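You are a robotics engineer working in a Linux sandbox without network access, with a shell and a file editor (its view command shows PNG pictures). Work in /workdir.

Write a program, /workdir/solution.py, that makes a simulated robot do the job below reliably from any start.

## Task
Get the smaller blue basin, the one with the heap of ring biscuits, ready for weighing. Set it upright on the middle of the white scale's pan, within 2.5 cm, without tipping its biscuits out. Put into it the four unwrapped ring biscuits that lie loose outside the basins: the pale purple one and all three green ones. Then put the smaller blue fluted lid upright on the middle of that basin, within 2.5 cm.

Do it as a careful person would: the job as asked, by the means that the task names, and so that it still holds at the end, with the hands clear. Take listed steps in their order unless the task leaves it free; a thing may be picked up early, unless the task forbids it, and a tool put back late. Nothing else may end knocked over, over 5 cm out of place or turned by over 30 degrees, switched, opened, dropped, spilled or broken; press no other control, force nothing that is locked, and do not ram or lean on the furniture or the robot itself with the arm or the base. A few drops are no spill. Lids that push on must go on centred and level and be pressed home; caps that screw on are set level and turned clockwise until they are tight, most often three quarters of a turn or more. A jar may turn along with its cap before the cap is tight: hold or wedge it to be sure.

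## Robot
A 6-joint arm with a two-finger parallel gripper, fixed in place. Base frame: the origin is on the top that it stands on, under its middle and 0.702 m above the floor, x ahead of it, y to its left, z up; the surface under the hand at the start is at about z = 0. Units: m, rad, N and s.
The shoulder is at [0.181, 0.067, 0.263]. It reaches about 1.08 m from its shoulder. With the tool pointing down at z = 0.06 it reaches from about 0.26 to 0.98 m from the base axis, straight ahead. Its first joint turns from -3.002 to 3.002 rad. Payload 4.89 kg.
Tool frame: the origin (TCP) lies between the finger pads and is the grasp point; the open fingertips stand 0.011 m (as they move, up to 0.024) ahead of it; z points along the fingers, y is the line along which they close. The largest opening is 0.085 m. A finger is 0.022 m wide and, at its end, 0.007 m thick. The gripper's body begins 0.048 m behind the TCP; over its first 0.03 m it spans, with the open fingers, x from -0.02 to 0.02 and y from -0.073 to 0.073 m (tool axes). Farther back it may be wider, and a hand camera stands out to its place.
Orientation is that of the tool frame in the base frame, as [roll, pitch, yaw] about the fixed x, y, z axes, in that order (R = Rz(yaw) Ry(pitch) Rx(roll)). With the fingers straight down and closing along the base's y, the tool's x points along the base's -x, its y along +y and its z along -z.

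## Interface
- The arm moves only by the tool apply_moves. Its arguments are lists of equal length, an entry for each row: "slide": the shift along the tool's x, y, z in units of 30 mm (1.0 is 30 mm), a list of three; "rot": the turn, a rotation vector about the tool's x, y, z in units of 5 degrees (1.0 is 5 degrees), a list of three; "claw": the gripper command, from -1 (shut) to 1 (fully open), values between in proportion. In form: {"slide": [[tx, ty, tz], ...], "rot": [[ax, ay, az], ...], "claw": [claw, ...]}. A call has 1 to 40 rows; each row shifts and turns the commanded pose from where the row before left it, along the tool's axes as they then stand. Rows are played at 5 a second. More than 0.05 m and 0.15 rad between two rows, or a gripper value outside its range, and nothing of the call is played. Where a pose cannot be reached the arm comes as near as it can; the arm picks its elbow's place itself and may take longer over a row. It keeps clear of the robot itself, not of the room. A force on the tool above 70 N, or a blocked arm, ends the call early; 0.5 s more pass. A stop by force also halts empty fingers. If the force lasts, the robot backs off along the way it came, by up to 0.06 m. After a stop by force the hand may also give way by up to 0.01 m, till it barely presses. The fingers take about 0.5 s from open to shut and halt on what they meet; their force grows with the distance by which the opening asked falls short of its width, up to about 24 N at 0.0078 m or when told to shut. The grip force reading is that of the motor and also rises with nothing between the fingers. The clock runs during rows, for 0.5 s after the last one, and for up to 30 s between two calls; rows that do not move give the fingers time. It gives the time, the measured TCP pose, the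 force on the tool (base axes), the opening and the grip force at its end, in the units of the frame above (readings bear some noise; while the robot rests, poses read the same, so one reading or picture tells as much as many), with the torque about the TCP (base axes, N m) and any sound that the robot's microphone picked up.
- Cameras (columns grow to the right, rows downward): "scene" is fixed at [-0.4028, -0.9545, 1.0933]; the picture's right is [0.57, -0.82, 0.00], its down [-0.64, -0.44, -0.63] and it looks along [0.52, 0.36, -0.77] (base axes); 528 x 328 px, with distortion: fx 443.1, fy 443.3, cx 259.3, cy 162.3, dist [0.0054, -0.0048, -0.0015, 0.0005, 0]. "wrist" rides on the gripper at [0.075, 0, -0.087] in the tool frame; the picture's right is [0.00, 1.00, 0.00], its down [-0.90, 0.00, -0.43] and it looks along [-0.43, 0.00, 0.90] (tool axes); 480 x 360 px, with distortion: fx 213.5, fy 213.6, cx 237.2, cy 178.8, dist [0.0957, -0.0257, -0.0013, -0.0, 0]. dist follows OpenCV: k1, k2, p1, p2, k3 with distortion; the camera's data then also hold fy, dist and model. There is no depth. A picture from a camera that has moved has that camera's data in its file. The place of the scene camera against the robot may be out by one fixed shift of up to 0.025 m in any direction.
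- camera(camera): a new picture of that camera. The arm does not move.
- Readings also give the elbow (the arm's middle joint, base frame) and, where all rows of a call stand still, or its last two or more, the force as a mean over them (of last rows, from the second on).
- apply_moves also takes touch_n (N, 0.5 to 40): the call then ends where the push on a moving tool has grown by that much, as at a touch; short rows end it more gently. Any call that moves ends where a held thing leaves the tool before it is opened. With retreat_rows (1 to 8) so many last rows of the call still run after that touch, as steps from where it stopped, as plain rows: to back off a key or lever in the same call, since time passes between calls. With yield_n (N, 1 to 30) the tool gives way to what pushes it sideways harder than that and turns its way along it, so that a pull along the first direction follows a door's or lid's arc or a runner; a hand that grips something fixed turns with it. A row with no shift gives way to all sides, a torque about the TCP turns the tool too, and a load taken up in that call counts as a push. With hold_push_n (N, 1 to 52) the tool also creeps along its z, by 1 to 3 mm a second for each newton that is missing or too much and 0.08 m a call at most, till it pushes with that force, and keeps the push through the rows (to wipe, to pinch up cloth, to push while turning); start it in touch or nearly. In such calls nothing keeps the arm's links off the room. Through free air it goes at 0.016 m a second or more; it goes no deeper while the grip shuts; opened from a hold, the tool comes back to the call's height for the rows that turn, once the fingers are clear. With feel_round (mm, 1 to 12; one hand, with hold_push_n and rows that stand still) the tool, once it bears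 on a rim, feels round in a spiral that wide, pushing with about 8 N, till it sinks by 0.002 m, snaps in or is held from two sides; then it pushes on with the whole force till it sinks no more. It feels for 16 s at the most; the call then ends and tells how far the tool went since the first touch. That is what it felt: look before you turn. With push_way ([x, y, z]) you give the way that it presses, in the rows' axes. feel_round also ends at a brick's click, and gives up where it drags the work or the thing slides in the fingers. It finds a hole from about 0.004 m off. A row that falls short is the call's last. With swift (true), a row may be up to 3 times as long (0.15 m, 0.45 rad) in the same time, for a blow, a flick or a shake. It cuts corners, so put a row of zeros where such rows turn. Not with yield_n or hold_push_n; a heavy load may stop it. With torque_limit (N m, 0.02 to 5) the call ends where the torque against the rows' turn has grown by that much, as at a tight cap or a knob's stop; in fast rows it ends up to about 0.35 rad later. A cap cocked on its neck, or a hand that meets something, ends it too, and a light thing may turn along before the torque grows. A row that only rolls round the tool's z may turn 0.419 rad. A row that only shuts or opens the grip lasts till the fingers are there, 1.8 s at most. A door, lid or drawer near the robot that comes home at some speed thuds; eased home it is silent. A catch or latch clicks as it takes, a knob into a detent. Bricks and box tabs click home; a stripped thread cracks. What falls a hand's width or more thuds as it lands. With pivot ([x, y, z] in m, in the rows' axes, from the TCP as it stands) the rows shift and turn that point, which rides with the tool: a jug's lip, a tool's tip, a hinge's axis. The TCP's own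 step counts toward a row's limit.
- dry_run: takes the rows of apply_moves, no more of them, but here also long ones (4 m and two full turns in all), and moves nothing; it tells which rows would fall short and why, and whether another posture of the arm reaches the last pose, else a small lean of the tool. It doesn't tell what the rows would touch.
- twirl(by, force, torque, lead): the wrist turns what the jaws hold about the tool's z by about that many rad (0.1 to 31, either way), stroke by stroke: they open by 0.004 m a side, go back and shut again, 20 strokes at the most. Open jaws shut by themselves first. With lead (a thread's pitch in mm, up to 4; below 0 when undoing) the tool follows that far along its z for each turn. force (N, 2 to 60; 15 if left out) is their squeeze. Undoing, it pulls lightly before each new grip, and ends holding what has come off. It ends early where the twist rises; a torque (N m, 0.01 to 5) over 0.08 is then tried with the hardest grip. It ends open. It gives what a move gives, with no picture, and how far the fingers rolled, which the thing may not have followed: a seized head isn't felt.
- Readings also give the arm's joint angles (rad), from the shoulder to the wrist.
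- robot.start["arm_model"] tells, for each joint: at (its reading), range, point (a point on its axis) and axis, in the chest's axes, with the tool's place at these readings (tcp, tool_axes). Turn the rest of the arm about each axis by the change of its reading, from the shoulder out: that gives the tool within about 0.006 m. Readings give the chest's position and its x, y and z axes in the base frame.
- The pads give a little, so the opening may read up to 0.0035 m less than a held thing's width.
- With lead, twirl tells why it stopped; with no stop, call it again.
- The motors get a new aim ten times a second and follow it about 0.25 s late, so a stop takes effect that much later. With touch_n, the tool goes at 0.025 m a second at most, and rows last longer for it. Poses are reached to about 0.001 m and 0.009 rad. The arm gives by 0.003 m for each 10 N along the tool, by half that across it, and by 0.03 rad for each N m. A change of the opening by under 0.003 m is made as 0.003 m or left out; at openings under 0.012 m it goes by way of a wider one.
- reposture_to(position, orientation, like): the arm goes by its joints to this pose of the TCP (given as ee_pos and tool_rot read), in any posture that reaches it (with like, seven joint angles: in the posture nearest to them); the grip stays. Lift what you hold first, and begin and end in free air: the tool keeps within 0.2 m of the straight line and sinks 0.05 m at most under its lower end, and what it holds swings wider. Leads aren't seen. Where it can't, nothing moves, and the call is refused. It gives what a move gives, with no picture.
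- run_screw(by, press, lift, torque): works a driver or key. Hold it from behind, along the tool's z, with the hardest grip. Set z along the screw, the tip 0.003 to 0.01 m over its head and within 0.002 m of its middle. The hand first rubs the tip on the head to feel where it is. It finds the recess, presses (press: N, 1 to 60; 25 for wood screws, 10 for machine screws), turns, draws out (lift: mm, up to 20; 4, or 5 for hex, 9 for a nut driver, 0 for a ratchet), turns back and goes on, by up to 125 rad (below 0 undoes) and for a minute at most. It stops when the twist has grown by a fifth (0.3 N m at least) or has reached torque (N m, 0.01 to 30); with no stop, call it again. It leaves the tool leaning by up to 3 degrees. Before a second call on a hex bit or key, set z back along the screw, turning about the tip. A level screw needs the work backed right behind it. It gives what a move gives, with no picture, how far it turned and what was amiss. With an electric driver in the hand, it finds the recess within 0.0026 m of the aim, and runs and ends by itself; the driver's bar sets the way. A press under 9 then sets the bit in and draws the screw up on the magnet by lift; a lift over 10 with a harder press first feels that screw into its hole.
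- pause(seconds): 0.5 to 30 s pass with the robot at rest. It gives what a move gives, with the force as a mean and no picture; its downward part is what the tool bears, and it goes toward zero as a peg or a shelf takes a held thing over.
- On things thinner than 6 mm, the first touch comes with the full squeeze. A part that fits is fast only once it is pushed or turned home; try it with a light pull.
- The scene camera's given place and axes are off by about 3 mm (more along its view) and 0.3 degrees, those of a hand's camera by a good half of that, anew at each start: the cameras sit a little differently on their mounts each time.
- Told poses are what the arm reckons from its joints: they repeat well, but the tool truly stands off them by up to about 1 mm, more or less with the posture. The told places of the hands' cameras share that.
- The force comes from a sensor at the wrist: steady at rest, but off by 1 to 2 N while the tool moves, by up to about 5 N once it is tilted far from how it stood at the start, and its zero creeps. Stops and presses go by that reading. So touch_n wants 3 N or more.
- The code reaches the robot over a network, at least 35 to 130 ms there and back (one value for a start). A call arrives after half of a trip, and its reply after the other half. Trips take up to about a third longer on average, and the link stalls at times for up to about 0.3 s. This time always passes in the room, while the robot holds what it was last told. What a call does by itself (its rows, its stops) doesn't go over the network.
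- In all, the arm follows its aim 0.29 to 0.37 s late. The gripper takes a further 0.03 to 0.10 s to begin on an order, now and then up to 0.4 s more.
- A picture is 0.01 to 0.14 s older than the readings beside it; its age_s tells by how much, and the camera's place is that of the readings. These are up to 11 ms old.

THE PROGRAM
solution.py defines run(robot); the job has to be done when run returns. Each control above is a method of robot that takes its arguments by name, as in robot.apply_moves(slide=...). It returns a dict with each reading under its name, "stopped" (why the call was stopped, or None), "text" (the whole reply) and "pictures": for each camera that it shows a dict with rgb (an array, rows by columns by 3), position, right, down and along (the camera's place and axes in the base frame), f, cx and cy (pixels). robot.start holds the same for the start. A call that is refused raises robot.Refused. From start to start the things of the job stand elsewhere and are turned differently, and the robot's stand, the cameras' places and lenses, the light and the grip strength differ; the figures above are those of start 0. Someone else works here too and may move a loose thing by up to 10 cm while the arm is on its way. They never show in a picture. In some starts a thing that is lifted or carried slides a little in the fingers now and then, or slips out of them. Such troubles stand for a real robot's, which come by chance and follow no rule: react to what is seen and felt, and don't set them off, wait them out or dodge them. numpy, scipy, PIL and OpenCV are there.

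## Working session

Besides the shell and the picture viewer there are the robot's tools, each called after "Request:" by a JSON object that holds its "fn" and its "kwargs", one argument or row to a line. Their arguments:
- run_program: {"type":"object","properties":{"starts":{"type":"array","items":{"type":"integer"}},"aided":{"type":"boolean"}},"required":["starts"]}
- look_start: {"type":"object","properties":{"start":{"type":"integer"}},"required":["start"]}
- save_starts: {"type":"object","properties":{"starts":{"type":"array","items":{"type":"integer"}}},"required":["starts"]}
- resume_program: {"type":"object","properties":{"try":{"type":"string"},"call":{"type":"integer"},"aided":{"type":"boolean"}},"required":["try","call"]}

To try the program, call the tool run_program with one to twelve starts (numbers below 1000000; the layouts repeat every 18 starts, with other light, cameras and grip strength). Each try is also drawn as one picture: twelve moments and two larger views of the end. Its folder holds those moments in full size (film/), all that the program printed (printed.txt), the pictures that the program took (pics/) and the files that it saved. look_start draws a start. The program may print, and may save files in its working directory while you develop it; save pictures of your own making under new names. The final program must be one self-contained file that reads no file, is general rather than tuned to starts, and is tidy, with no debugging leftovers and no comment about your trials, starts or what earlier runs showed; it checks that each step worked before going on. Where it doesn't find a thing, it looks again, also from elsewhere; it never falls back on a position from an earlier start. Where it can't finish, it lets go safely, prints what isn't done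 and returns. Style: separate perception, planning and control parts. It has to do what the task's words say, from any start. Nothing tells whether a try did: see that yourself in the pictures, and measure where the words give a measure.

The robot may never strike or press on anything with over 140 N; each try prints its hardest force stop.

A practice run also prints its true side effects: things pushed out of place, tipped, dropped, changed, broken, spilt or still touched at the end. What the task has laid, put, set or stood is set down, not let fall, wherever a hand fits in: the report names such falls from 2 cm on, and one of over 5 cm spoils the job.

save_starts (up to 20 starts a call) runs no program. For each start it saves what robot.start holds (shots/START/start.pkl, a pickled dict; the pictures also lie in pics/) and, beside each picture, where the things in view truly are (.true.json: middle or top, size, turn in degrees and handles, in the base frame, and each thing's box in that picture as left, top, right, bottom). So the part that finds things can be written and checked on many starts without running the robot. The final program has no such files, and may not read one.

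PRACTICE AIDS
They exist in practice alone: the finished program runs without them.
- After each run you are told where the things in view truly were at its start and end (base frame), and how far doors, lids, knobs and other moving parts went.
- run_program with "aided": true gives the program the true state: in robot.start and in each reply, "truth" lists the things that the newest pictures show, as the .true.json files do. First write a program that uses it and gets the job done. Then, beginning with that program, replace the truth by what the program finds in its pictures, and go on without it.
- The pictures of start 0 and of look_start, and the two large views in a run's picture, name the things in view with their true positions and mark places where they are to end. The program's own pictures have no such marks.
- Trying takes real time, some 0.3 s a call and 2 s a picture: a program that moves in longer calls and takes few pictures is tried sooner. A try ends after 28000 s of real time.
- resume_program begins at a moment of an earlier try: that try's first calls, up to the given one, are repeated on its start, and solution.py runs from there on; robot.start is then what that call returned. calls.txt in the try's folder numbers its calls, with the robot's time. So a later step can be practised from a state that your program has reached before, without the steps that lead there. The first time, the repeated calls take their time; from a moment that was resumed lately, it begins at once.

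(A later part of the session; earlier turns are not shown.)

Request:
{"fn": "run_program", "kwargs": {
  "starts": [43,53,15,28,38,39,40,41],
  "aided": true
}}

```text
start 43: the program ran to its end; ended at 407 s after 284 calls; force stops 0; side effects: none; picture: runs/018_start43/film.png
truly, at the start (base frame, m): small serving basin middle [0.355, -0.019, 0.034], turned -180.0 degrees; scale pan top [0.479, -0.453, 0.043], turned 61.0 degrees; ring biscuit middle [0.5, -0.03, 0.007], turned 180.0 degrees; ring biscuit middle [0.534, 0.061, 0.008], turned -91.0 degrees; ring biscuit middle [0.243, -0.568, 0.014], turned 71.0 degrees; ring biscuit middle [0.478, 0.162, 0.008], turned -86.0 degrees; small fluted lid middle [0.553, -0.28, 0.028], turned 177.0 degrees; full carrier bag middle [0.625, -0.097, 0.029], turned 168.0 degrees; four-ring packet middle [0.527, -0.153, 0.012], turned 173.0 degrees; lid middle [0.82, 0.08, 0.059], turned -90.0 degrees; food box middle [0.82, 0.08, 0.03], turned -90.0 degrees; lid middle [0.98, 0.06, 0.167], turned -180.0 degrees; ring biscuit middle [0.37, -0.038, 0.03], turned -166.0 degrees; sample packet middle [0.89, -0.055, 0.009], turned -160.0 degrees; ring biscuit middle [0.382, 0.012, 0.025], turned 126.0 degrees; ring biscuit middle [0.332, -0.039, 0.026], turned -100.0 degrees
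truly, at the end (base frame, m): small serving basin middle [0.478, -0.456, 0.077], turned -118.0 degrees; small fluted lid middle [0.479, -0.457, 0.125], turned 61.0 degrees; scale power key middle [0.533, -0.543, 0.033], slid to -0.0 (shut 0.0, open 0.002); digital scale middle [0.492, -0.461, 0.024], turned 61.0 degrees; wallet flap middle [0.377, -0.565, 0.026], turned to -0.0 degrees (shut 0.0, open 175.0); ring biscuit packet middle [0.478, -0.63, 0.015], turned -171.0 degrees; ring biscuit packet middle [0.515, -0.651, 0.026], turned -126.0 degrees; leather wallet middle [0.377, -0.569, 0.013], turned 177.0 degrees; paper receipt middle [0.354, -0.545, 0.019], its own corners [[0.37, -0.503, 0.019], [0.331, -0.507, 0.019], [0.338, -0.586, 0.019], [0.377, -0.583, 0.019]], 100% lying open; ring biscuit packet middle [0.444, -0.667, 0.023], turned -127.0 degrees; ring biscuit packet middle [0.404, -0.658, 0.023], turned -142.0 degrees; ring biscuit packet middle [0.485, -0.731, 0.045], turned -83.0 degrees; ring biscuit packet middle [0.48, -0.721, 0.029], turned -146.0 degrees; four-ring packet middle [0.411, -0.719, 0.03], turned -159.0 degrees; phone neck holder middle [0.683, -0.635, 0.015], turned -180.0 degrees; four-ring packet middle [0.454, -0.719, 0.014], turned -149.0 degrees
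truly, parts that move: scale tare key slides from 0 (shut) to 2 (open) mm: -0 at the start, -0 to -0 on the way, -0 at the end; scale power key slides from 0 (shut) to 2 (open) mm: -0 at the start, -0 to -0 on the way, -0 at the end; wallet flap turns from 0 (shut) to 175 (open) degrees: -0 at the start, -0 to -0 on the way, -0 at the end
faults ['slip_lid', 'move_lid', 'move_ring']
Looking again, as the ring biscuit is not where it was.
Looking again, as the lid is not where it was.
Looking again, as what was held slipped out of the fingers.
The job is done.
calls 284 time 406.5 cpu 68.4

start 53: the program ran to its end; ended at 138 s after 99 calls; force stops 0; side effects: none; picture: runs/018_start53/film.png
truly, at the start (base frame, m): small serving basin middle [0.414, -0.442, 0.034], turned 135.0 degrees; scale pan top [0.195, -0.836, 0.043], turned 16.0 degrees; ring biscuit middle [0.526, -0.502, 0.007], turned 136.0 degrees; ring biscuit middle [0.687, -0.593, 0.008], turned 130.0 degrees; ring biscuit middle [0.004, -0.689, 0.014], turned 103.0 degrees; ring biscuit middle [0.472, -0.569, 0.008], turned -54.0 degrees; small fluted lid middle [0.371, -0.766, 0.028], turned 132.0 degrees; ring biscuit middle [0.412, -0.465, 0.03], turned 149.0 degrees; ring biscuit middle [0.384, -0.439, 0.026], turned -145.0 degrees; ring biscuit middle [0.455, -0.439, 0.025], turned 81.0 degrees; ring biscuit middle [0.352, -0.462, 0.019], turned -38.0 degrees; ring biscuit middle [0.43, -0.45, 0.017], turned -118.0 degrees; ring biscuit middle [0.396, -0.488, 0.011], turned -28.0 degrees; ring biscuit middle [0.37, -0.448, 0.011], turned 32.0 degrees; ring biscuit middle [0.404, -0.433, 0.011], turned -74.0 degrees; ring biscuit middle [0.464, -0.424, 0.011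], turned 129.0 degrees
truly, at the end (base frame, m): small serving basin middle [0.175, -0.785, 0.077], turned -170.0 degrees; scale pan top [0.195, -0.836, 0.043], turned 16.0 degrees; ring biscuit middle [0.526, -0.502, 0.007], turned 136.0 degrees; ring biscuit middle [0.687, -0.593, 0.008], turned 130.0 degrees; ring biscuit middle [0.004, -0.689, 0.014], turned 103.0 degrees; ring biscuit middle [0.472, -0.569, 0.008], turned -54.0 degrees; small fluted lid middle [0.371, -0.766, 0.028], turned 132.0 degrees; ring biscuit middle [0.152, -0.806, 0.068], turned -95.0 degrees; ring biscuit middle [0.153, -0.85, 0.06], turned 13.0 degrees; ring biscuit middle [0.193, -0.799, 0.059], turned -144.0 degrees; ring biscuit middle [0.209, -0.83, 0.053], turned 30.0 degrees; ring biscuit middle [0.15, -0.823, 0.053], turned 85.0 degrees; ring biscuit middle [0.201, -0.746, 0.068], turned 138.0 degrees; ring biscuit middle [0.16, -0.787, 0.053], turned -24.0 degrees; ring biscuit middle [0.201, -0.771, 0.053], turned -65.0 degrees; ring biscuit middle [0.194, -0.733, 0.053], turned -175.0 degrees
truly, parts that move: wallet flap turns from 0 (shut) to 175 (open) degrees: -0 at the start, -0 to -0 on the way, -0 at the end; scale tare key slides from 0 (shut) to 2 (open) mm: -0 at the start, -0 to -0 on the way, -0 at the end
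faults ['slip_basin', 'move_ring', 'slip_lid']
Looking again, as what was held slipped out of the fingers.
Looking again, as there is no clear way for the arm.
Looking again, as there is no clear way for the arm.
Looking again, as there is no clear way for the arm.
Looking again, as there is no clear way for the arm.
Looking again, as there is no clear way for the arm.
Looking again, as there is no clear way for the arm.
Looking again, as there is no clear way for the arm.
Looking again, as there is no clear way for the arm.
Looking again, as there is no clear way for the arm.
Looking again, as there is no clear way for the arm.
Looking again, as there is no clear way for the arm.
Looking again, as there is no clear way for the arm.
Looking again, as there is no clear way for the arm.
Looking again, as there is no clear way for the arm.
Looking again, as there is no clear way for the arm.
Looking again, as there is no clear way for the arm.
Looking again, as there is no clear way for the arm.
Looking again, as there is no clear way for the arm.
Looking again, as there is no clear way for the arm.
Looking again, as there is no clear way for the arm.
Looking again, as there is no clear way for the arm.
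Looking again, as there is no clear way for the arm.
Looking again, as there is no clear way for the arm.
Stopped, as too many attempts failed. Not done: set the basin on the scale; put the loose biscuits into the basin; put the lid on the basin.
calls 99 time 138.3 cpu 24.2

start 15: the program ran to its end; ended at 232 s after 193 calls; force stops 0; side effects: none; picture: runs/018_start15/film.png
truly, at the start (base frame, m): small serving basin middle [0.343, -0.371, 0.034], turned 135.0 degrees; scale pan top [0.124, -0.765, 0.043], turned 16.0 degrees; ring biscuit middle [0.434, -0.45, 0.007], turned 165.0 degrees; ring biscuit middle [0.631, -0.441, 0.008], turned 122.0 degrees; ring biscuit middle [0.103, -0.338, 0.014], turned 128.0 degrees; ring biscuit middle [0.448, -0.24, 0.008], turned -54.0 degrees; small fluted lid middle [0.3, -0.695, 0.028], turned 132.0 degrees; rubber scrap middle [0.129, -0.602, 0.008], turned 135.0 degrees; ring biscuit middle [0.281, -0.392, 0.019], turned -38.0 degrees; crumpled film bag middle [0.06, -0.389, 0.008], its own corners [[0.051, -0.322, 0.008], [-0.004, -0.366, 0.009], [0.066, -0.452, 0.007], [0.12, -0.408, 0.007]], 100% lying open; ring biscuit middle [0.341, -0.394, 0.03], turned 149.0 degrees; ring biscuit middle [0.313, -0.369, 0.026], turned -145.0 degrees; ring biscuit middle [0.325, -0.417, 0.011], turned -28.0 degrees; ring biscuit middle [0.3, -0.377, 0.011], turned 32.0 degrees; four-ring packet middle [0.371, -0.587, 0.012], turned 128.0 degrees; ring biscuit middle [0.359, -0.38, 0.017], turned -118.0 degrees
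truly, at the end (base frame, m): small serving basin middle [0.3, -0.468, 0.04], turned 148.0 degrees; scale pan top [0.124, -0.765, 0.043], turned 16.0 degrees; ring biscuit middle [0.434, -0.45, 0.007], turned 165.0 degrees; ring biscuit middle [0.631, -0.441, 0.008], turned 122.0 degrees; ring biscuit middle [0.103, -0.338, 0.014], turned 128.0 degrees; ring biscuit middle [0.448, -0.24, 0.008], turned -54.0 degrees; small fluted lid middle [0.3, -0.695, 0.028], turned 132.0 degrees; ring biscuit middle [0.26, -0.472, 0.032], turned -118.0 degrees; ring biscuit middle [0.273, -0.448, 0.017], turned -47.0 degrees; ring biscuit middle [0.296, -0.412, 0.017], turned 118.0 degrees; ring biscuit middle [0.24, -0.502, 0.023], turned -32.0 degrees; ring biscuit middle [0.309, -0.448, 0.017], turned -100.0 degrees; ring biscuit middle [0.29, -0.48, 0.017], turned -143.0 degrees; ring biscuit middle [0.331, -0.42, 0.017], turned 122.0 degrees; ring biscuit middle [0.272, -0.512, 0.017], turned -21.0 degrees; crumpled film bag middle [0.06, -0.389, 0.008], its own corners [[0.051, -0.322, 0.008], [-0.004, -0.366, 0.009], [0.066, -0.452, 0.007], [0.12, -0.408, 0.007]], 100% lying open
truly, parts that move: scale tare key slides from 0 (shut) to 2 (open) mm: -0 at the start, -0 to -0 on the way, -0 at the end; scale power key slides from 0 (shut) to 2 (open) mm: -0 at the start, -0 to -0 on the way, -0 at the end; wallet flap turns from 0 (shut) to 175 (open) degrees: -0 at the start, -0 to -0 on the way, -0 at the end
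ere it was.
Looking again, as what is held has slid in the fingers.
While letting go, what is held has slid in the fingers.
Looking again, as the arm fell short of its aim.
While letting go, the arm fell short of its aim.
Looking again, as the arm fell short of its aim.
While letting go, the arm fell short of its aim.
Looking again, as the arm fell short of its aim.
While letting go, the arm fell short of its aim.
Looking again, as the arm fell short of its aim.
While letting go, the arm fell short of its aim.
Looking again, as the arm fell short of its aim.
While letting go, the arm fell short of its aim.
Looking again, as the arm fell short of its aim.
While letting go, the arm fell short of its aim.
Looking again, as the arm fell short of its aim.
While letting go, the arm fell short of its aim.
Looking again, as the arm fell short of its aim.
While letting go, the arm fell short of its aim.
Looking again, as the arm fell short of its aim.
While letting go, the arm fell short of its aim.
Looking again, as the arm fell short of its aim.
While letting go, the arm fell short of its aim.
Looking again, as the arm fell short of its aim.
While letting go, the arm fell short of its aim.
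Looking again, as the arm fell short of its aim.
While letting go, the arm fell short of its aim.
Looking again, as the arm fell short of its aim.
While letting go, the arm fell short of its aim.
Looking again, as the arm fell short of its aim.
While letting go, the arm fell short of its aim.
Looking again, as the arm fell short of its aim.
While letting go, the arm fell short of its aim.
Looking again, as the arm fell short of its aim.
While letting go, the arm fell short of its aim.
Looking again, as the arm fell short of its aim.
While letting go, the arm fell short of its aim.
Looking again, as the arm fell short of its aim.
While letting go, the arm fell short of its aim.
Looking again, as the arm fell short of its aim.
While letting go, the arm fell short of its aim.
Looking again, as the arm fell short of its aim.
While letting go, the arm fell short of its aim.
Looking again, as the arm fell short of its aim.
While letting go, the arm fell short of its aim.
Looking again, as the arm fell short of its aim.
While letting go, the arm fell short of its aim.
While letting go, the arm fell short of its aim.
Stopped, as too many attempts failed. Not done: set the basin on the scale; put the loose biscuits into the basin; put the lid on the basin.
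calls 193 time 231.6 cpu 33.1

start 28: the program ran to its end; ended at 425 s after 278 calls; force stops 0; side effects: none; picture: runs/018_start28/film.png
truly, at the start (base frame, m): small serving basin middle [0.343, -0.442, 0.034], turned 135.0 degrees; scale pan top [0.124, -0.836, 0.043], turned 16.0 degrees; ring biscuit middle [0.41, -0.547, 0.007], turned 49.0 degrees; ring biscuit middle [0.61, -0.773, 0.008], turned 158.0 degrees; ring biscuit middle [0.026, -0.62, 0.014], turned 3.0 degrees; ring biscuit middle [0.536, -0.46, 0.008], turned -68.0 degrees; small fluted lid middle [0.3, -0.766, 0.028], turned 132.0 degrees; rubber scrap middle [0.129, -0.673, 0.008], turned 135.0 degrees; large fluted lid middle [-0.272, -0.635, 0.27], turned 126.0 degrees; crumpled film bag middle [0.06, -0.46, 0.008], its own corners [[0.051, -0.392, 0.008], [-0.004, -0.436, 0.009], [0.066, -0.522, 0.007], [0.12, -0.478, 0.007]], 100% lying open; paper receipt middle [-0.029, -0.812, 0.019], its own corners [[0.012, -0.794, 0.019], [-0.018, -0.769, 0.019], [-0.07, -0.83, 0.019], [-0.039, -0.856, 0.019]], 100% lying open; digital scale middle [0.129, -0.851, 0.024], turned 16.0 degrees; wallet flap middle [-0.027, -0.843, 0.026], turned to -0.0 degrees (shut 0.0, open 175.0); ring biscuit middle [0.281, -0.462, 0.019], turned -38.0 degrees; leather wallet middle [-0.03, -0.846, 0.013], turned 132.0 degrees; ring biscuit middle [0.313, -0.439, 0.026], turned -145.0 degrees
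truly, at the end (base frame, m): small serving basin middle [0.127, -0.839, 0.077], turned -164.0 degrees; small fluted lid middle [0.124, -0.838, 0.125], turned -164.0 degrees; digital scale middle [0.129, -0.851, 0.024], turned 16.0 degrees; wallet flap middle [-0.027, -0.843, 0.026], turned to -0.0 degrees (shut 0.0, open 175.0); paper receipt middle [-0.029, -0.812, 0.019], its own corners [[0.012, -0.794, 0.019], [-0.018, -0.769, 0.019], [-0.07, -0.83, 0.019], [-0.039, -0.856, 0.019]], 100% lying open; scale tare key middle [0.199, -0.909, 0.033], slid to -0.0 (shut 0.0, open 0.002); ring biscuit packet middle [-0.002, -0.96, 0.015], turned 144.0 degrees; ring biscuit packet middle [-0.073, -0.927, 0.023], turned 173.0 degrees; rubber scrap middle [0.129, -0.673, 0.008], turned 135.0 degrees; ring biscuit packet middle [0.01, -1.001, 0.026], turned -171.0 degrees; ring biscuit packet middle [-0.051, -0.962, 0.023], turned -172.0 degrees; four-ring packet middle [-0.111, -0.976, 0.03], turned 156.0 degrees; ring biscuit packet middle [-0.068, -1.036, 0.045], turned -128.0 degrees; ring biscuit packet middle [-0.064, -1.026, 0.029], turned 169.0 degrees; four-ring packet middle [-0.129, -0.944, 0.014], turned 133.0 degrees; four-ring packet middle [-0.081, -1.006, 0.014], turned 166.0 degrees
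truly, parts that move: wallet flap turns from 0 (shut) to 175 (open) degrees: -0 at the start, -0 to -0 on the way, -0 at the end; scale tare key slides from 0 (shut) to 2 (open) mm: -0 at the start, -0 to -0 on the way, -0 at the end
faults ['move_basin', 'move_ring', 'slip_lid']
Looking again, as the basin is not where it was.
Looking again, as the ring biscuit is not where it was.
Looking again, as what was held slipped out of the fingers.
The job is done.
calls 278 time 425.1 cpu 75.7

start 38: the program ran to its end; ended at 488 s after 352 calls; force stops 0; side effects: none; picture: runs/018_start38/film.png
truly, at the start (base frame, m): small serving basin middle [0.414, -0.442, 0.034], turned 135.0 degrees; scale pan top [0.195, -0.836, 0.043], turned 16.0 degrees; ring biscuit middle [0.494, -0.571, 0.007], turned -124.0 degrees; ring biscuit middle [0.622, -0.491, 0.008], turned -71.0 degrees; ring biscuit middle [0.239, -0.506, 0.014], turned 114.0 degrees; ring biscuit middle [0.6, -0.421, 0.008], turned -55.0 degrees; small fluted lid middle [0.371, -0.766, 0.028], turned 132.0 degrees
truly, at the end (base frame, m): small serving basin middle [0.197, -0.836, 0.077], turned -164.0 degrees; small fluted lid middle [0.197, -0.838, 0.125], turned -164.0 degrees; scale tare key middle [0.27, -0.909, 0.033], slid to -0.0 (shut 0.0, open 0.002); digital scale middle [0.199, -0.851, 0.024], turned 16.0 degrees; wallet flap middle [0.044, -0.843, 0.026], turned to -0.0 degrees (shut 0.0, open 175.0); rubber scrap middle [0.2, -0.673, 0.008], turned 135.0 degrees; paper receipt middle [0.042, -0.812, 0.019], its own corners [[0.083, -0.794, 0.019], [0.052, -0.769, 0.019], [0.001, -0.83, 0.019], [0.031, -0.856, 0.019]], 100% lying open; leather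 wallet middle [0.04, -0.846, 0.013], turned 132.0 degrees; ring biscuit packet middle [0.069, -0.96, 0.015], turned 144.0 degrees; ring biscuit packet middle [0.081, -1.001, 0.026], turned -171.0 degrees; phone neck holder middle [0.211, -1.109, 0.015], turned 135.0 degrees; ring biscuit packet middle [0.019, -0.962, 0.023], turned -172.0 degrees; ring biscuit packet middle [-0.003, -0.927, 0.023], turned 173.0 degrees; four-ring packet middle [0.443, -0.655, 0.012], turned 131.0 degrees; ring biscuit packet middle [0.007, -1.026, 0.029], turned 169.0 degrees; full carrier bag middle [0.554, -0.685, 0.029], turned 124.0 degrees
truly, parts that move: scale power key slides from 0 (shut) to 2 (open) mm: -0 at the start, -0 to -0 on the way, -0 at the end; scale tare key slides from 0 (shut) to 2 (open) mm: -0 at the start, -0 to -0 on the way, -0 at the end; wallet flap turns from 0 (shut) to 175 (open) degrees: -0 at the start, -0 to -0 on the way, -0 at the end
faults ['move_scale', 'slip_lid', 'move_lid']
Looking again, as the scale is not where it was.
Looking again, as the lid is not where it was.
Looking again, as what was held slipped out of the fingers.
The job is done.
calls 352 time 487.6 cpu 57.6

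start 39: the program ran to its end; ended at 391 s after 252 calls; force stops 0; side effects: none; picture: runs/018_start39/film.png
truly, at the start (base frame, m): small serving basin middle [0.414, -0.442, 0.034], turned 135.0 degrees; scale pan top [0.195, -0.836, 0.043], turned 16.0 degrees; ring biscuit middle [0.484, -0.571, 0.007], turned 66.0 degrees; ring biscuit middle [0.767, -0.583, 0.008], turned -179.0 degrees; ring biscuit middle [0.081, -0.601, 0.014], turned -31.0 degrees; ring biscuit middle [0.541, -0.493, 0.008], turned -161.0 degrees; small fluted lid middle [0.371, -0.766, 0.028], turned 132.0 degrees; large fluted lid middle [-0.201, -0.635, 0.27], turned 126.0 degrees; rubber scrap middle [0.2, -0.673, 0.008], turned 135.0 degrees; crumpled film bag middle [0.131, -0.46, 0.008], its own corners [[0.121, -0.392, 0.008], [0.067, -0.436, 0.009], [0.137, -0.522, 0.007], [0.191, -0.478, 0.007]], 100% lying open; paper receipt middle [0.042, -0.812, 0.019], its own corners [[0.083, -0.794, 0.019], [0.052, -0.769, 0.019], [0.001, -0.83, 0.019], [0.031, -0.856, 0.019]], 100% lying open; wallet flap middle [0.044, -0.843, 0.026], turned to -0.0 degrees (shut 0.0, open 175.0); leather wallet middle [0.04, -0.846, 0.013], turned 132.0 degrees; digital scale middle [0.199, -0.851, 0.024], turned 16.0 degrees; top peel-off strip middle [-0.25, -0.464, 0.251], its own corners [[-0.218, -0.479, 0.252], [-0.278, -0.443, 0.251], [-0.282, -0.449, 0.251], [-0.222, -0.485, 0.252]], 100% lying open; spare self-seal bag middle [-0.275, -0.509, 0.25], its own corners [[-0.216, -0.475, 0.249], [-0.278, -0.442, 0.249], [-0.33, -0.539, 0.25], [-0.269, -0.572, 0.251]], 100% lying open
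truly, at the end (base frame, m): small serving basin middle [0.192, -0.838, 0.077], turned -164.0 degrees; small fluted lid middle [0.193, -0.836, 0.129], turned -164.0 degrees; scale tare key middle [0.27, -0.909, 0.033], slid to -0.0 (shut 0.0, open 0.002); digital scale middle [0.198, -0.851, 0.024], turned 16.0 degrees; wallet flap middle [0.044, -0.843, 0.026], turned to -0.0 degrees (shut 0.0, open 175.0); rubber scrap middle [0.2, -0.673, 0.008], turned 135.0 degrees; paper receipt middle [0.042, -0.812, 0.019], its own corners [[0.083, -0.794, 0.019], [0.052, -0.769, 0.019], [0.001, -0.83, 0.019], [0.031, -0.856, 0.019]], 100% lying open; leather wallet middle [0.04, -0.846, 0.013], turned 132.0 degrees; ring biscuit packet middle [0.069, -0.96, 0.015], turned 144.0 degrees; ring biscuit packet middle [0.081, -1.001, 0.026], turned -171.0 degrees; phone neck holder middle [0.211, -1.109, 0.015], turned 135.0 degrees; ring biscuit packet middle [0.019, -0.962, 0.023], turned -172.0 degrees; ring biscuit packet middle [-0.003, -0.927, 0.023], turned 173.0 degrees; four-ring packet middle [0.443, -0.655, 0.012], turned 130.0 degrees; ring biscuit packet middle [0.003, -1.036, 0.045], turned -128.0 degrees; ring biscuit packet middle [0.007, -1.026, 0.029], turned 169.0 degrees
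truly, parts that move: wallet flap turns from 0 (shut) to 175 (open) degrees: -0 at the start, -0 to -0 on the way, -0 at the end; scale tare key slides from 0 (shut) to 2 (open) mm: -0 at the start, -0 to -0 on the way, -0 at the end
faults ['slip_lid', 'move_basin', 'move_lid']
Looking again, as the basin is not where it was.
Looking again, as the lid is not where it was.
Looking again, as what was held slipped out of the fingers.
Looking again, as the lid is not where it was.
The job is done.
calls 252 time 391.0 cpu 69.1

start 40: the program ran to its end; ended at 422 s after 288 calls; force stops 0; side effects: none; picture: runs/018_start40/film.png
truly, at the start (base frame, m): small serving basin middle [0.414, -0.442, 0.034], turned 135.0 degrees; scale pan top [0.195, -0.836, 0.043], turned 16.0 degrees; ring biscuit middle [0.545, -0.523, 0.007], turned -137.0 degrees; ring biscuit middle [0.738, -0.643, 0.008], turned 171.0 degrees; ring biscuit middle [0.236, -0.602, 0.014], turned -126.0 degrees; ring biscuit middle [0.566, -0.335, 0.008], turned -118.0 degrees; small fluted lid middle [0.371, -0.766, 0.028], turned 132.0 degrees; ring biscuit middle [0.384, -0.439, 0.026], turned -145.0 degrees; ring biscuit middle [0.455, -0.439, 0.025], turned 81.0 degrees; ring biscuit middle [0.404, -0.433, 0.011], turned -74.0 degrees; ring biscuit middle [0.464, -0.424, 0.011], turned 129.0 degrees; ring biscuit middle [0.412, -0.465, 0.03], turned 149.0 degrees; ring biscuit middle [0.37, -0.448, 0.011], turned 32.0 degrees; ring biscuit middle [0.43, -0.45, 0.017], turned -118.0 degrees; ring biscuit middle [0.352, -0.462, 0.019], turned -38.0 degrees; ring biscuit middle [0.396, -0.488, 0.011], turned -28.0 degrees
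truly, at the end (base frame, m): small serving basin middle [0.201, -0.84, 0.077], turned -164.0 degrees; small fluted lid middle [0.201, -0.84, 0.125], turned -164.0 degrees; digital scale middle [0.199, -0.851, 0.024], turned 16.0 degrees; scale tare key middle [0.27, -0.909, 0.033], slid to -0.0 (shut 0.0, open 0.002); rubber scrap middle [0.2, -0.673, 0.008], turned 135.0 degrees; wallet flap middle [0.044, -0.843, 0.026], turned to -0.0 degrees (shut 0.0, open 175.0); paper receipt middle [0.042, -0.812, 0.019], its own corners [[0.083, -0.794, 0.019], [0.052, -0.769, 0.019], [0.001, -0.83, 0.019], [0.031, -0.856, 0.019]], 100% lying open; leather wallet middle [0.04, -0.846, 0.013], turned 132.0 degrees; ring biscuit packet middle [0.069, -0.96, 0.015], turned 144.0 degrees; ring biscuit packet middle [0.081, -1.001, 0.026], turned -171.0 degrees; four-ring packet middle [0.444, -0.655, 0.012], turned 131.0 degrees; ring biscuit packet middle [-0.003, -0.927, 0.023], turned 173.0 degrees; phone neck holder middle [0.211, -1.109, 0.015], turned 135.0 degrees; full carrier bag middle [0.552, -0.686, 0.029], turned 123.0 degrees; ring biscuit packet middle [0.003, -1.036, 0.045], turned -128.0 degrees; ring biscuit packet middle [0.007, -1.026, 0.029], turned 169.0 degrees
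truly, parts that move: scale tare key slides from 0 (shut) to 2 (open) mm: -0 at the start, -0 to -0 on the way, -0 at the end; scale power key slides from 0 (shut) to 2 (open) mm: -0 at the start, -0 to -0 on the way, -0 at the end; wallet flap turns from 0 (shut) to 175 (open) degrees: -0 at the start, -0 to -0 on the way, -0 at the end
faults ['move_scale', 'move_ring', 'move_lid']
Looking again, as the scale is not where it was.
Looking again, as the ring biscuit is not where it was.
Looking again, as the lid is not where it was.
The job is done.
calls 288 time 422.1 cpu 63.6

start 41: the program ran to its end; ended at 404 s after 275 calls; force stops 0; side effects: none; picture: runs/018_start41/film.png
truly, at the start (base frame, m): small serving basin middle [0.414, -0.442, 0.034], turned 135.0 degrees; scale pan top [0.195, -0.836, 0.043], turned 16.0 degrees; ring biscuit middle [0.543, -0.485, 0.007], turned 63.0 degrees; ring biscuit middle [0.702, -0.53, 0.008], turned 157.0 degrees; ring biscuit middle [0.112, -0.561, 0.014], turned -85.0 degrees; ring biscuit middle [0.598, -0.425, 0.008], turned -36.0 degrees; small fluted lid middle [0.371, -0.766, 0.028], turned 132.0 degrees
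truly, at the end (base frame, m): small serving basin middle [0.193, -0.841, 0.077], turned 17.0 degrees; small fluted lid middle [0.193, -0.842, 0.125], turned -163.0 degrees; digital scale middle [0.199, -0.851, 0.024], turned 16.0 degrees; wallet flap middle [0.044, -0.843, 0.026], turned to -0.0 degrees (shut 0.0, open 175.0); paper receipt middle [0.042, -0.812, 0.019], its own corners [[0.083, -0.794, 0.019], [0.052, -0.769, 0.019], [0.001, -0.83, 0.019], [0.031, -0.856, 0.019]], 100% lying open; leather wallet middle [0.04, -0.846, 0.013], turned 132.0 degrees; ring biscuit packet middle [0.069, -0.96, 0.015], turned 144.0 degrees; ring biscuit packet middle [0.081, -1.001, 0.026], turned -171.0 degrees; phone neck holder middle [0.211, -1.109, 0.015], turned 135.0 degrees; four-ring packet middle [0.444, -0.655, 0.012], turned 131.0 degrees; full carrier bag middle [0.553, -0.686, 0.029], turned 123.0 degrees
truly, parts that move: wallet flap turns from 0 (shut) to 175 (open) degrees: -0 at the start, -0 to -0 on the way, -0 at the end; scale tare key slides from 0 (shut) to 2 (open) mm: -0 at the start, -0 to -0 on the way, -0 at the end; scale power key slides from 0 (shut) to 2 (open) mm: -0 at the start, -0 to -0 on the way, -0 at the end
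faults ['slip_lid', 'move_basin', 'move_ring']
Looking again, as the basin is not where it was.
Looking again, as the ring biscuit is not where it was.
Looking again, as what was held slipped out of the fingers.
The job is done.
calls 275 time 403.5 cpu 55.7
```

```bash
cd /workdir; head -c 600 runs/018_start15/printed.txt; grep -n 'FAULT' runs/018_start15/log.txt; awk '/FAULT/{f=1} f' runs/018_start15/log.txt | grep -v 'picture\|rings (' | cut -c1-230 | sed -n 1,75p
```

```text
faults ['move_ring', 'move_scale', 'slip_ring']
Looking again, as the scale is not where it was.
Looking again, as what is held has slid in the fingers.
While letting go, what is held has slid in the fingers.
Looking again, as the arm fell short of its aim.
While letting go, the arm fell short of its aim.
Looking again, as the arm fell short of its aim.
While letting go, the arm fell short of its aim.
Looking again, as the arm fell short of its aim.
While letting go, the arm fell short of its aim.
Looking again, as the arm fell short of its aim.
While letting go, the arm fell short of its aim.41:PRINT FAULT move_scale [0.037 0.012 0.   ]
PRINT FAULT move_scale [0.037 0.012 0.   ]
29 t=42.1 set_basin_on_scale>set_basin_on_scale>open rows=2 p=[0.3573, -0.4242, 0.1768] rpy=[-180.0, -12.0, 127.0] F=[0.0, -0.1, 0.6] T=[0.01, -0.01, 0.0] gap=0.042 sq=0.1  
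31 t=46.4 set_basin_on_scale>reach>follow rows=17 p=[0.4087, -0.4369, 0.1085] rpy=[-145.0, -0.0, 45.0] F=[0.1, -1.3, 0.9] T=[0.11, -0.05, -0.05] gap=0.042 sq=0.0  
   confirm basin (0.6s): [ 0.3465 -0.3685  0.0029] yaw 134.5 tilt 0.0 match 0.93 err [3.5 2.5 2.9] dyaw -0.5
33 t=48.6 _take>go>follow rows=4 p=[0.4026, -0.4247, 0.0815] rpy=[-145.0, -0.0, 44.0] F=[-1.0, -1.3, 0.9] T=[0.12, -0.18, -0.11] gap=0.042 sq=0.0  
34 t=50.9 set_basin_on_scale>_take>feel_toward rows=8 p=[0.3897, -0.4137, 0.0574] rpy=[-145.0, -0.0, 44.0] F=[-0.2, -1.2, 0.6] T=[0.13, -0.07, -0.06] gap=0.042 sq=0.0  
35 t=52.2 set_basin_on_scale>_take>grip_firmly rows=2 p=[0.3897, -0.4136, 0.0575] rpy=[-145.0, -0.0, 44.0] F=[-0.6, -1.4, 1.5] T=[0.18, -0.09, -0.09] gap=0.0147 sq=43.8  
36 t=53.9 carry_>carry>follow rows=5 p=[0.3897, -0.4136, 0.0856] rpy=[-145.0, -0.0, 44.0] F=[-0.1, -1.1, -0.6] T=[0.05, -0.12, -0.06] gap=0.0147 sq=44.1  
38 t=57.1 carry_>carry>follow rows=9 p=[0.3269, -0.5303, 0.1059] rpy=[-150.0, -0.0, 67.0] F=[0.2, -0.2, -0.7] T=[0.0, -0.07, -0.01] gap=0.0147 sq=43.8  
39 t=59.4 carry_>carry>follow rows=8 p=[0.2626, -0.6474, 0.1251] rpy=[-149.0, 1.0, 90.0] F=[0.2, -0.2, -0.4] T=[0.04, -0.11, 0.0] gap=0.0147 sq=43.8  
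40 t=61.9 carry_>carry>follow rows=9 p=[0.2171, -0.731, 0.1255] rpy=[-145.0, 0.0, 106.0] F=[0.5, -0.1, -0.4] T=[0.07, -0.08, 0.0] gap=0.0147 sq=43.1  
   confirm scale (0.7s): None (true [ 0.124 -0.765  0.043])
43 t=65.8 carry_>carry>follow rows=10 p=[0.3001, -0.5814, 0.1253] rpy=[-150.0, 0.0, 77.0] F=[0.2, -1.4, -0.3] T=[0.16, -0.11, -0.09] gap=0.0147 sq=43.8  
44 t=68.5 carry_>carry>follow rows=10 p=[0.3897, -0.4136, 0.1287] rpy=[-145.0, -0.0, 44.0] F=[-0.9, -1.9, -0.3] T=[0.13, -0.22, -0.16] gap=0.0147 sq=44.0  
PRINT Looking again, as the scale is not where it was.
45 t=70.2 _carry_to_bare_table>go>follow rows=5 p=[0.3895, -0.4137, 0.169] rpy=[-145.0, 0.0, 44.0] F=[-1.1, -1.4, -0.9] T=[0.11, -0.2, -0.14] gap=0.0147 sq=43.4  
47 t=72.1 carry_>carry>follow rows=5 p=[0.3893, -0.4135, 0.1096] rpy=[-145.0, 0.0, 44.0] F=[-0.8, -1.7, 0.2] T=[0.07, -0.24, -0.11] gap=0.0147 sq=43.6  
48 t=75.7 let_go>_lower>feel_toward rows=28 p=[0.3897, -0.4141, 0.059] rpy=[-145.0, 0.0, 44.0] F=[-0.5, -1.3, -0.4] T=[0.07, -0.17, -0.09] gap=0.0147 sq=43.7 stopped in row 15: the force on the tool changed by as much as was asked
49 t=77.0 _draw_back>_release>open rows=2 p=[0.3897, -0.4142, 0.059] rpy=[-145.0, 0.0, 44.0] F=[-0.5, -1.3, 1.3] T=[0.08, -0.13, -0.09] gap=0.0417 sq=0.1  
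50 t=78.5 _draw_back>go>follow rows=4 p=[0.4101, -0.4349, 0.0994] rpy=[-145.0, 0.0, 44.0] F=[-0.3, -0.9, 0.6] T=[0.08, -0.07, -0.07] gap=0.0417 sq=0.1  
52 t=82.1 _take_pair>reach>follow rows=13 p=[0.1008, -0.7645, 0.2114] rpy=[180.0, -12.0, 38.0] F=[0.6, 0.2, 0.1] T=[-0.01, 0.08, 0.01] gap=0.0417 sq=0.1  
54 t=83.7 _take_pair>go>follow rows=4 p=[0.1273, -0.7976, 0.2118] rpy=[-180.0, -13.0, 37.0] F=[0.1, 0.8, 0.1] T=[-0.11, 0.01, 0.0] gap=0.0417 sq=0.1  
   confirm scale (0.4s): [ 0.126  -0.7614  0.043 ] yaw 15.6 tilt 0.0 match 0.98 err [2.  3.6 0. ] dyaw -0.4
   search scale (0.5s): [ 0.126  -0.7614  0.043 ] yaw 15.6 tilt 0.0 match 0.98 err [2.  3.6 0. ] dyaw -0.4
57 t=87.8 _take_pair>reach>follow rows=12 p=[0.3155, -0.4195, 0.1733] rpy=[-180.0, -12.0, 38.0] F=[-0.3, 0.6, -0.4] T=[-0.08, -0.07, -0.02] gap=0.0417 sq=0.0  
59 t=89.3 _take_pair>go>follow rows=4 p=[0.29, -0.3861, 0.1739] rpy=[-180.0, -12.0, 38.0] F=[0.5, -0.1, 0.6] T=[0.02, 0.07, 0.01] gap=0.0417 sq=0.0  
   confirm basin (0.6s): [ 0.3448 -0.3679  0.0036] yaw 133.9 tilt 0.0 match 0.94 err [0.8 2.1 3.6] dyaw -0.1
   search basin (0.7s): [ 0.3448 -0.3679  0.0036] yaw 133.9 tilt 0.0 match 0.94 err [0.8 2.1 3.6] dyaw -0.1
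61 t=91.4 set_basin_on_scale>set_basin_on_scale>open rows=2 p=[0.2901, -0.3862, 0.1739] rpy=[-180.0, -12.0, 38.0] F=[0.3, -0.3, 0.4] T=[0.05, 0.03, 0.01] gap=0.0417 sq=0.1  
63 t=94.1 set_basin_on_scale>reach>follow rows=9 p=[0.4121, -0.4379, 0.1073] rpy=[-145.0, 0.0, 44.0] F=[-0.4, -0.9, 1.2] T=[0.04, -0.12, -0.05] gap=0.0417 sq=0.0  
   confirm basin (0.4s): [ 0.3475 -0.3673  0.0031] yaw 133.7 tilt 0.0 match 0.92 err [3.5 2.7 3.1] dyaw -0.3
65 t=96.1 _take>go>follow rows=4 p=[0.4025, -0.4251, 0.0815] rpy=[-145.0, 0.0, 43.0] F=[-1.0, -1.1, 0.8] T=[0.1, -0.18, -0.1] gap=0.0417 sq=0.0  
66 t=98.3 set_basin_on_scale>_take>feel_toward rows=8 p=[0.3912, -0.4121, 0.0579] rpy=[-145.0, 0.0, 44.0] F=[0.1, -1.5, 1.6] T=[0.09, -0.08, -0.05] gap=0.0417 sq=0.1  
67 t=99.8 set_basin_on_scale>_take>grip_firmly rows=2 p=[0.3912, -0.4121, 0.0581] rpy=[-145.0, 0.0, 44.0] F=[-0.5, -1.7, 1.9] T=[0.29, 0.0, -0.08] gap=0.0147 sq=43.9  
68 t=101.5 carry_>carry>follow rows=5 p=[0.3912, -0.4126, 0.0855] rpy=[-145.0, -0.0, 44.0] F=[-1.8, -1.1, -0.6] T=[0.05, -0.31, -0.17] gap=0.0147 sq=43.4  
70 t=104.5 carry_>carry>follow rows=9 p=[0.283, -0.5066, 0.1186] rpy=[-148.0, -0.0, 65.0] F=[1.6, 0.9, 5.5] T=[0.39, 0.5, -0.32] gap=0.0123 sq=43.9  
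PRINT Looking again, as what is held has slid in the fingers.
71 t=106.2 _carry_to_bare_table>go>follow rows=5 p=[0.2827, -0.5062, 0.1563] rpy=[-149.0, -0.0, 65.0] F=[-0.2, -1.0, -0.6] T=[0.07, -0.11, -0.07] gap=0.0096 sq=43.7  
73 t=108.4 carry_>carry>follow rows=6 p=[0.3102, -0.4826, 0.1597] rpy=[-149.0, -1.0, 60.0] F=[-0.3, -1.3, -0.9] T=[0.11, -0.12, -0.08] gap=0.0096 sq=43.9  
PRINT While letting go, what is held has slid in the fingers.
74 t=110.4 let_go>_lower>feel_toward rows=40 p=[0.3102, -0.4827, 0.1396] rpy=[-149.0, -1.0, 60.0] F=[-0.4, -1.3, 0.6] T=[0.07, -0.14, -0.08] gap=0.0096 sq=43.4 stopped in row 7: the force on the tool changed by as much as was aske
75 t=111.7 _draw_back>_release>open rows=2 p=[0.3102, -0.4827, 0.1396] rpy=[-149.0, -1.0, 60.0] F=[-0.5, -1.5, 0.8] T=[0.12, -0.14, -0.09] gap=0.0423 sq=0.2  
76 t=113.2 _draw_back>go>follow rows=4 p=[0.3331, -0.4959, 0.1825] rpy=[-149.0, -1.0, 60.0] F=[0.2, -1.6, 1.2] T=[0.16, -0.04, -0.09] gap=0.0423 sq=0.0  
78 t=115.6 _take_pair>reach>follow rows=8 p=[0.2438, -0.5084, 0.2506] rpy=[-180.0, -12.0, 53.0] F=[0.2, 0.4, -0.8] T=[-0.03, 0.0, -0.02] gap=0.0423 sq=0.1  
80 t=117.2 _take_pair>go>follow rows=4 p=[0.2098, -0.4838, 0.2497] rpy=[180.0, -12.0, 54.0] F=[-0.6, 0.3, -0.2] T=[-0.03, -0.1, -0.02] gap=0.0423 sq=0.1  
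   confirm basin (0.4s): None (true [ 0.3   -0.468  0.006])
   search basin (6.7s): [ 0.3002 -0.4643  0.0121] yaw 147.2 tilt 0.0 match 0.90 err [0.2 3.7 6.1] dyaw -0.8
82 t=125.3 set_basin_on_scale>set_basin_on_scale>open rows=2 p=[0.2099, -0.4839, 0.2496] rpy=[180.0, -12.0, 54.0] F=[-0.8, 0.2, -0.1] T=[-0.02, -0.13, -0.02] gap=0.0423 sq=0.1  
84 t=127.8 set_basin_on_scale>reach>follow rows=9 p=[0.2185, -0.4119, 0.1279] rpy=[145.0, -0.0, 57.0] F=[0.5, 1.7, 0.0] T=[-0.2, 0.04, -0.14] gap=0.0423 sq=0.0  
PRINT Looking again, as the arm fell short of its aim.
85 t=129.1 _draw_back>_release>open rows=2 p=[0.2186, -0.4118, 0.128] rpy=[145.0, -0.0, 57.0] F=[0.8, 1.5, -0.2] T=[-0.18, 0.06, -0.15] gap=0.0543 sq=0.1  
86 t=130.0 _draw_back>go>follow rows=4 p=[0.2186, -0.4118, 0.128] rpy=[145.0, -0.0, 57.0] F=[0.7, 1.6, -0.3] T=[-0.2, 0.04, -0.16] gap=0.0543 sq=0.0  
PRINT While letting go, the arm fell short of its aim.
87 t=131.2 set_basin_on_scale>set_basin_on_scale>open rows=2 p=[0.2186, -0.4118, 0.128] rpy=[145.0, -0.0, 57.0] F=[0.5, 1.6, -0.1] T=[-0.18, 0.04, -0.15] gap=0.0423 sq=0.0  
89 t=132.5 set_basin_on_scale>reach>follow rows=4 p=[0.2186, -0.4118, 0.128] rpy=[145.0, -0.0, 57.0] F=[0.7, 1.5, -0.4] T=[-0.18, 0.03, -0.15] gap=0.0423 sq=0.0  
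PRINT Looking again, as the arm fell short of its aim.
90 t=133.9 _draw_back>_release>open rows=2 p=[0.2186, -0.4118, 0.1279] rpy=[145.0, -0.0, 57.0] F=[0.9, 1.8, -0.1] T=[-0.22, 0.09, -0.17] gap=0.0543 sq=0.0  
91 t=134.8 _draw_back>go>follow rows=4 p=[0.2186, -0.4118, 0.1279] rpy=[145.0, -0.0, 57.0] F=[0.6, 1.7, -0.2] T=[-0.2, 0.04, -0.16] gap=0.0543 sq=0.1  
PRINT While letting go, the arm fell short of its aim.
92 t=136.1 set_basin_on_scale>set_basin_on_scale>open rows=2 p=[0.2186, -0.4118, 0.1279] rpy=[145.0, -0.0, 57.0] F=[0.6, 1.5, -0.6] T=[-0.19, 0.02, -0.14] gap=0.0423 sq=0.1  
94 t=137.3 set_basin_on_scale>reach>follow rows=4 p=[0.2186, -0.4118, 0.1279] rpy=[145.0, -0.0, 57.0] F=[0.8, 1.6, -0.3] T=[-0.2, 0.04, -0.15] gap=0.0423 sq=0.1  
PRINT Looking again, as the arm fell short of its aim.
95 t=138.6 _draw_back>_release>open rows=2 p=[0.2186, -0.4118, 0.1279] rpy=[145.0, -0.0, 57.0] F=[0.6, 1.7, -0.2] T=[-0.2, 0.04, -0.15] gap=0.0543 sq=0.1  
96 t=139.5 _draw_back>go>follow rows=4 p=[0.2186, -0.4118, 0.1279] rpy=[145.0, -0.0, 57.0] F=[0.8, 1.6, -0.3] T=[-0.19, 0.06, -0.16] gap=0.0543 sq=0.1  
PRINT While letting go, the arm fell short of its aim.
97 t=140.8 set_basin_on_scale>set_basin_on_scale>open rows=2 p=[0.2186, -0.4118, 0.1278] rpy=[145.0, -0.0, 57.0] F=[0.8, 1.9, -0.2] T=[-0.22, 0.06, -0.18] gap=0.0423 sq=0.0  
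99 t=142.0 set_basin_on_scale>reach>follow rows=4 p=[0.2186, -0.4118, 0.1278] rpy=[145.0, -0.0, 57.0] F=[1.0, 1.8, -0.5] T=[-0.23, 0.05, -0.19] gap=0.0423 sq=0.0  
PRINT Looking again, as the arm fell short of its aim.
100 t=143.3 _draw_back>_release>open rows=2 p=[0.2186, -0.4118, 0.1278] rpy=[145.0, -0.0, 57.0] F=[0.8, 1.7, -0.8] T=[-0.23, 0.01, -0.16] gap=0.0543 sq=0.1  
101 t=144.2 _draw_back>go>follow rows=4 p=[0.2186, -0.4118, 0.1278] rpy=[145.0, -0.0, 57.0] F=[0.3, 2.1, -0.3] T=[-0.25, -0.01, -0.17] gap=0.0543 sq=0.0  
PRINT While letting go, the arm fell short of its aim.
102 t=145.5 set_basin_on_scale>set_basin_on_scale>open rows=2 p=[0.2186, -0.4118, 0.1278] rpy=[145.0, -0.0, 57.0] F=[0.8, 1.4, -0.5] T=[-0.19, 0.04, -0.16] gap=0.0423 sq=0.1  
104 t=146.8 set_basin_on_scale>reach>follow rows=4 p=[0.2186, -0.4118, 0.1278] rpy=[145.0, -0.0, 57.0] F=[0.7, 1.7, -0.2] T=[-0.2, 0.05, -0.15] gap=0.0423 sq=0.0  
PRINT Looking again, as the arm fell short of its aim.
105 t=148.1 _draw_back>_release>open rows=2 p=[0.2186, -0.4118, 0.1278] rpy=[145.0, -0.0, 57.0] F=[0.5, 2.0, -0.3] T=[-0.25, 0.02, -0.18] gap=0.0543 sq=0.1  
```

```bash
cd /workdir; awk '/_take>grip_firmly/{f=1} f' runs/018_start53/log.txt | grep -v 'picture\|rings (' | cut -c1-230 | sed -n 1,32p
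```

```text
35 t=53.9 set_basin_on_scale>_take>grip_firmly rows=2 p=[0.4613, -0.489, 0.0574] rpy=[-144.0, -0.0, 43.0] F=[0.3, -2.2, 1.0] T=[0.65, 0.3, 0.06] gap=0.0147 sq=42.4  
36 t=55.5 carry_>carry>follow rows=5 p=[0.4612, -0.4887, 0.0849] rpy=[-145.0, 0.0, 43.0] F=[0.4, -1.6, -2.9] T=[0.21, 0.13, -0.05] gap=0.0147 sq=42.9  
38 t=58.9 carry_>carry>follow rows=9 p=[0.3775, -0.6189, 0.1039] rpy=[-150.0, -0.0, 68.0] F=[0.5, -1.3, -2.4] T=[0.15, 0.12, -0.06] gap=0.0147 sq=42.6  
39 t=61.5 carry_>carry>follow rows=10 p=[0.286, -0.7659, 0.1255] rpy=[-147.0, 0.0, 97.0] F=[0.4, -0.9, -2.7] T=[0.1, 0.14, -0.08] gap=0.0147 sq=43.0  
PRINT FAULT slip_basin 19/23 at [ 0.286 -0.766  0.126]
40 t=62.8 _carry_to>reach>carry_ rows=2 p=[0.2855, -0.7661, 0.1255] rpy=[-147.0, 0.0, 97.0] F=[0.4, -1.1, -2.2] T=[0.12, 0.21, -0.09] gap=0.0269 sq=0.3  
41 t=63.9 _carry_to>reach>carry_ rows=2 p=[0.2854, -0.7661, 0.1255] rpy=[-147.0, 0.0, 97.0] F=[0.3, -1.1, -2.2] T=[0.12, 0.2, -0.08] gap=0.0269 sq=0.5  
42 t=65.4 carry_>go>follow rows=4 p=[0.2966, -0.7647, 0.1424] rpy=[-147.0, 0.0, 97.0] F=[0.1, -1.4, -1.9] T=[0.13, 0.14, -0.1] gap=0.0269 sq=1.0  
43 t=66.7 _carry_to>reach>carry_ rows=2 p=[0.2959, -0.765, 0.1444] rpy=[-147.0, 0.0, 97.0] F=[0.0, -1.2, 1.2] T=[0.06, 0.78, -0.04] gap=0.0123 sq=43.0  
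44 t=67.9 carry_>carry>follow rows=8 p=[0.2652, -0.7961, 0.1417] rpy=[-147.0, 0.0, 103.0] F=[0.1, -0.3, -1.3] T=[0.01, 0.16, -0.03] gap=0.0 sq=34.3 stopped in row 4: the held thing left the tool; the commanded pose is now the meas
PRINT Looking again, as what was held slipped out of the fingers.
45 t=69.2 _draw_back>_release>open rows=2 p=[0.2651, -0.7961, 0.1418] rpy=[-147.0, 0.0, 103.0] F=[0.1, -0.4, -1.5] T=[0.01, 0.17, -0.04] gap=0.042 sq=0.1  
46 t=70.7 _draw_back>go>follow rows=4 p=[0.2916, -0.7896, 0.1837] rpy=[-147.0, 0.0, 103.0] F=[-0.3, -1.2, -2.1] T=[0.07, 0.17, -0.1] gap=0.042 sq=0.1  
48 t=73.0 _take_pair>reach>follow rows=7 p=[0.2311, -0.8298, 0.1831] rpy=[-180.0, -2.0, 100.0] F=[1.0, -0.4, -0.4] T=[0.11, 0.13, 0.02] gap=0.042 sq=0.1  
50 t=74.5 _take_pair>go>follow rows=4 p=[0.1896, -0.8373, 0.1825] rpy=[-180.0, -2.0, 100.0] F=[1.0, 0.0, -0.4] T=[0.03, 0.12, 0.0] gap=0.042 sq=0.1  
   confirm basin (0.5s): [ 0.1769 -0.7866  0.0039] yaw -171.3 tilt 0.0 match 0.80 err [  1.9  -1.6 -39.1] dyaw -1.3
   search basin (0.6s): [ 0.1769 -0.7866  0.0039] yaw -171.3 tilt 0.0 match 0.80 err [  1.9  -1.6 -39.1] dyaw -1.3
52 t=76.5 set_basin_on_scale>set_basin_on_scale>open rows=2 p=[0.1898, -0.8373, 0.1825] rpy=[-180.0, -2.0, 100.0] F=[0.9, -0.1, -0.6] T=[0.04, 0.11, 0.01] gap=0.042 sq=0.1  
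PRINT Looking again, as there is no clear way for the arm.
53 t=77.8 _draw_back>_release>open rows=2 p=[0.1897, -0.8373, 0.1825] rpy=[180.0, -2.0, 101.0] F=[0.6, 0.3, 0.0] T=[-0.02, 0.07, 0.02] gap=0.0539 sq=0.0  
54 t=79.3 _draw_back>go>follow rows=4 p=[0.1898, -0.8394, 0.2322] rpy=[180.0, -2.0, 101.0] F=[0.1, -0.4, -0.7] T=[0.07, -0.01, 0.01] gap=0.0539 sq=0.1  
55 t=80.6 set_basin_on_scale>set_basin_on_scale>open rows=2 p=[0.1898, -0.8394, 0.2321] rpy=[180.0, -2.0, 101.0] F=[-0.2, -0.4, -0.9] T=[0.08, -0.04, 0.01] gap=0.042 sq=0.0  
PRINT Looking again, as there is no clear way for the arm.
56 t=82.0 _draw_back>_release>open rows=2 p=[0.1898, -0.8393, 0.2321] rpy=[180.0, -2.0, 101.0] F=[-0.2, -0.5, -0.7] T=[0.08, -0.03, 0.01] gap=0.0539 sq=0.1  
57 t=83.2 set_basin_on_scale>set_basin_on_scale>open rows=2 p=[0.1898, -0.8393, 0.2321] rpy=[180.0, -2.0, 101.0] F=[0.0, -0.4, -0.9] T=[0.08, -0.01, 0.01] gap=0.042 sq=0.0  
PRINT Looking again, as there is no clear way for the arm.
58 t=84.5 _draw_back>_release>open rows=2 p=[0.1898, -0.8393, 0.232] rpy=[180.0, -2.0, 101.0] F=[-0.1, -0.2, -0.6] T=[0.05, -0.02, 0.02] gap=0.0539 sq=0.0  
59 t=85.8 set_basin_on_scale>set_basin_on_scale>open rows=2 p=[0.1898, -0.8392, 0.2329] rpy=[180.0, -2.0, 101.0] F=[0.1, -0.2, -0.4] T=[0.05, 0.0, 0.02] gap=0.042 sq=0.2  
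PRINT Looking again, as there is no clear way for the arm.
60 t=87.2 _draw_back>_release>open rows=2 p=[0.1898, -0.8392, 0.2328] rpy=[180.0, -2.0, 101.0] F=[0.2, -0.3, -0.2] T=[0.05, 0.01, 0.01] gap=0.0539 sq=0.0  
61 t=88.5 set_basin_on_scale>set_basin_on_scale>open rows=2 p=[0.1898, -0.8392, 0.2328] rpy=[180.0, -2.0, 101.0] F=[0.0, -0.3, -0.2] T=[0.05, -0.02, 0.01] gap=0.042 sq=0.0  
PRINT Looking again, as there is no clear way for the arm.
```

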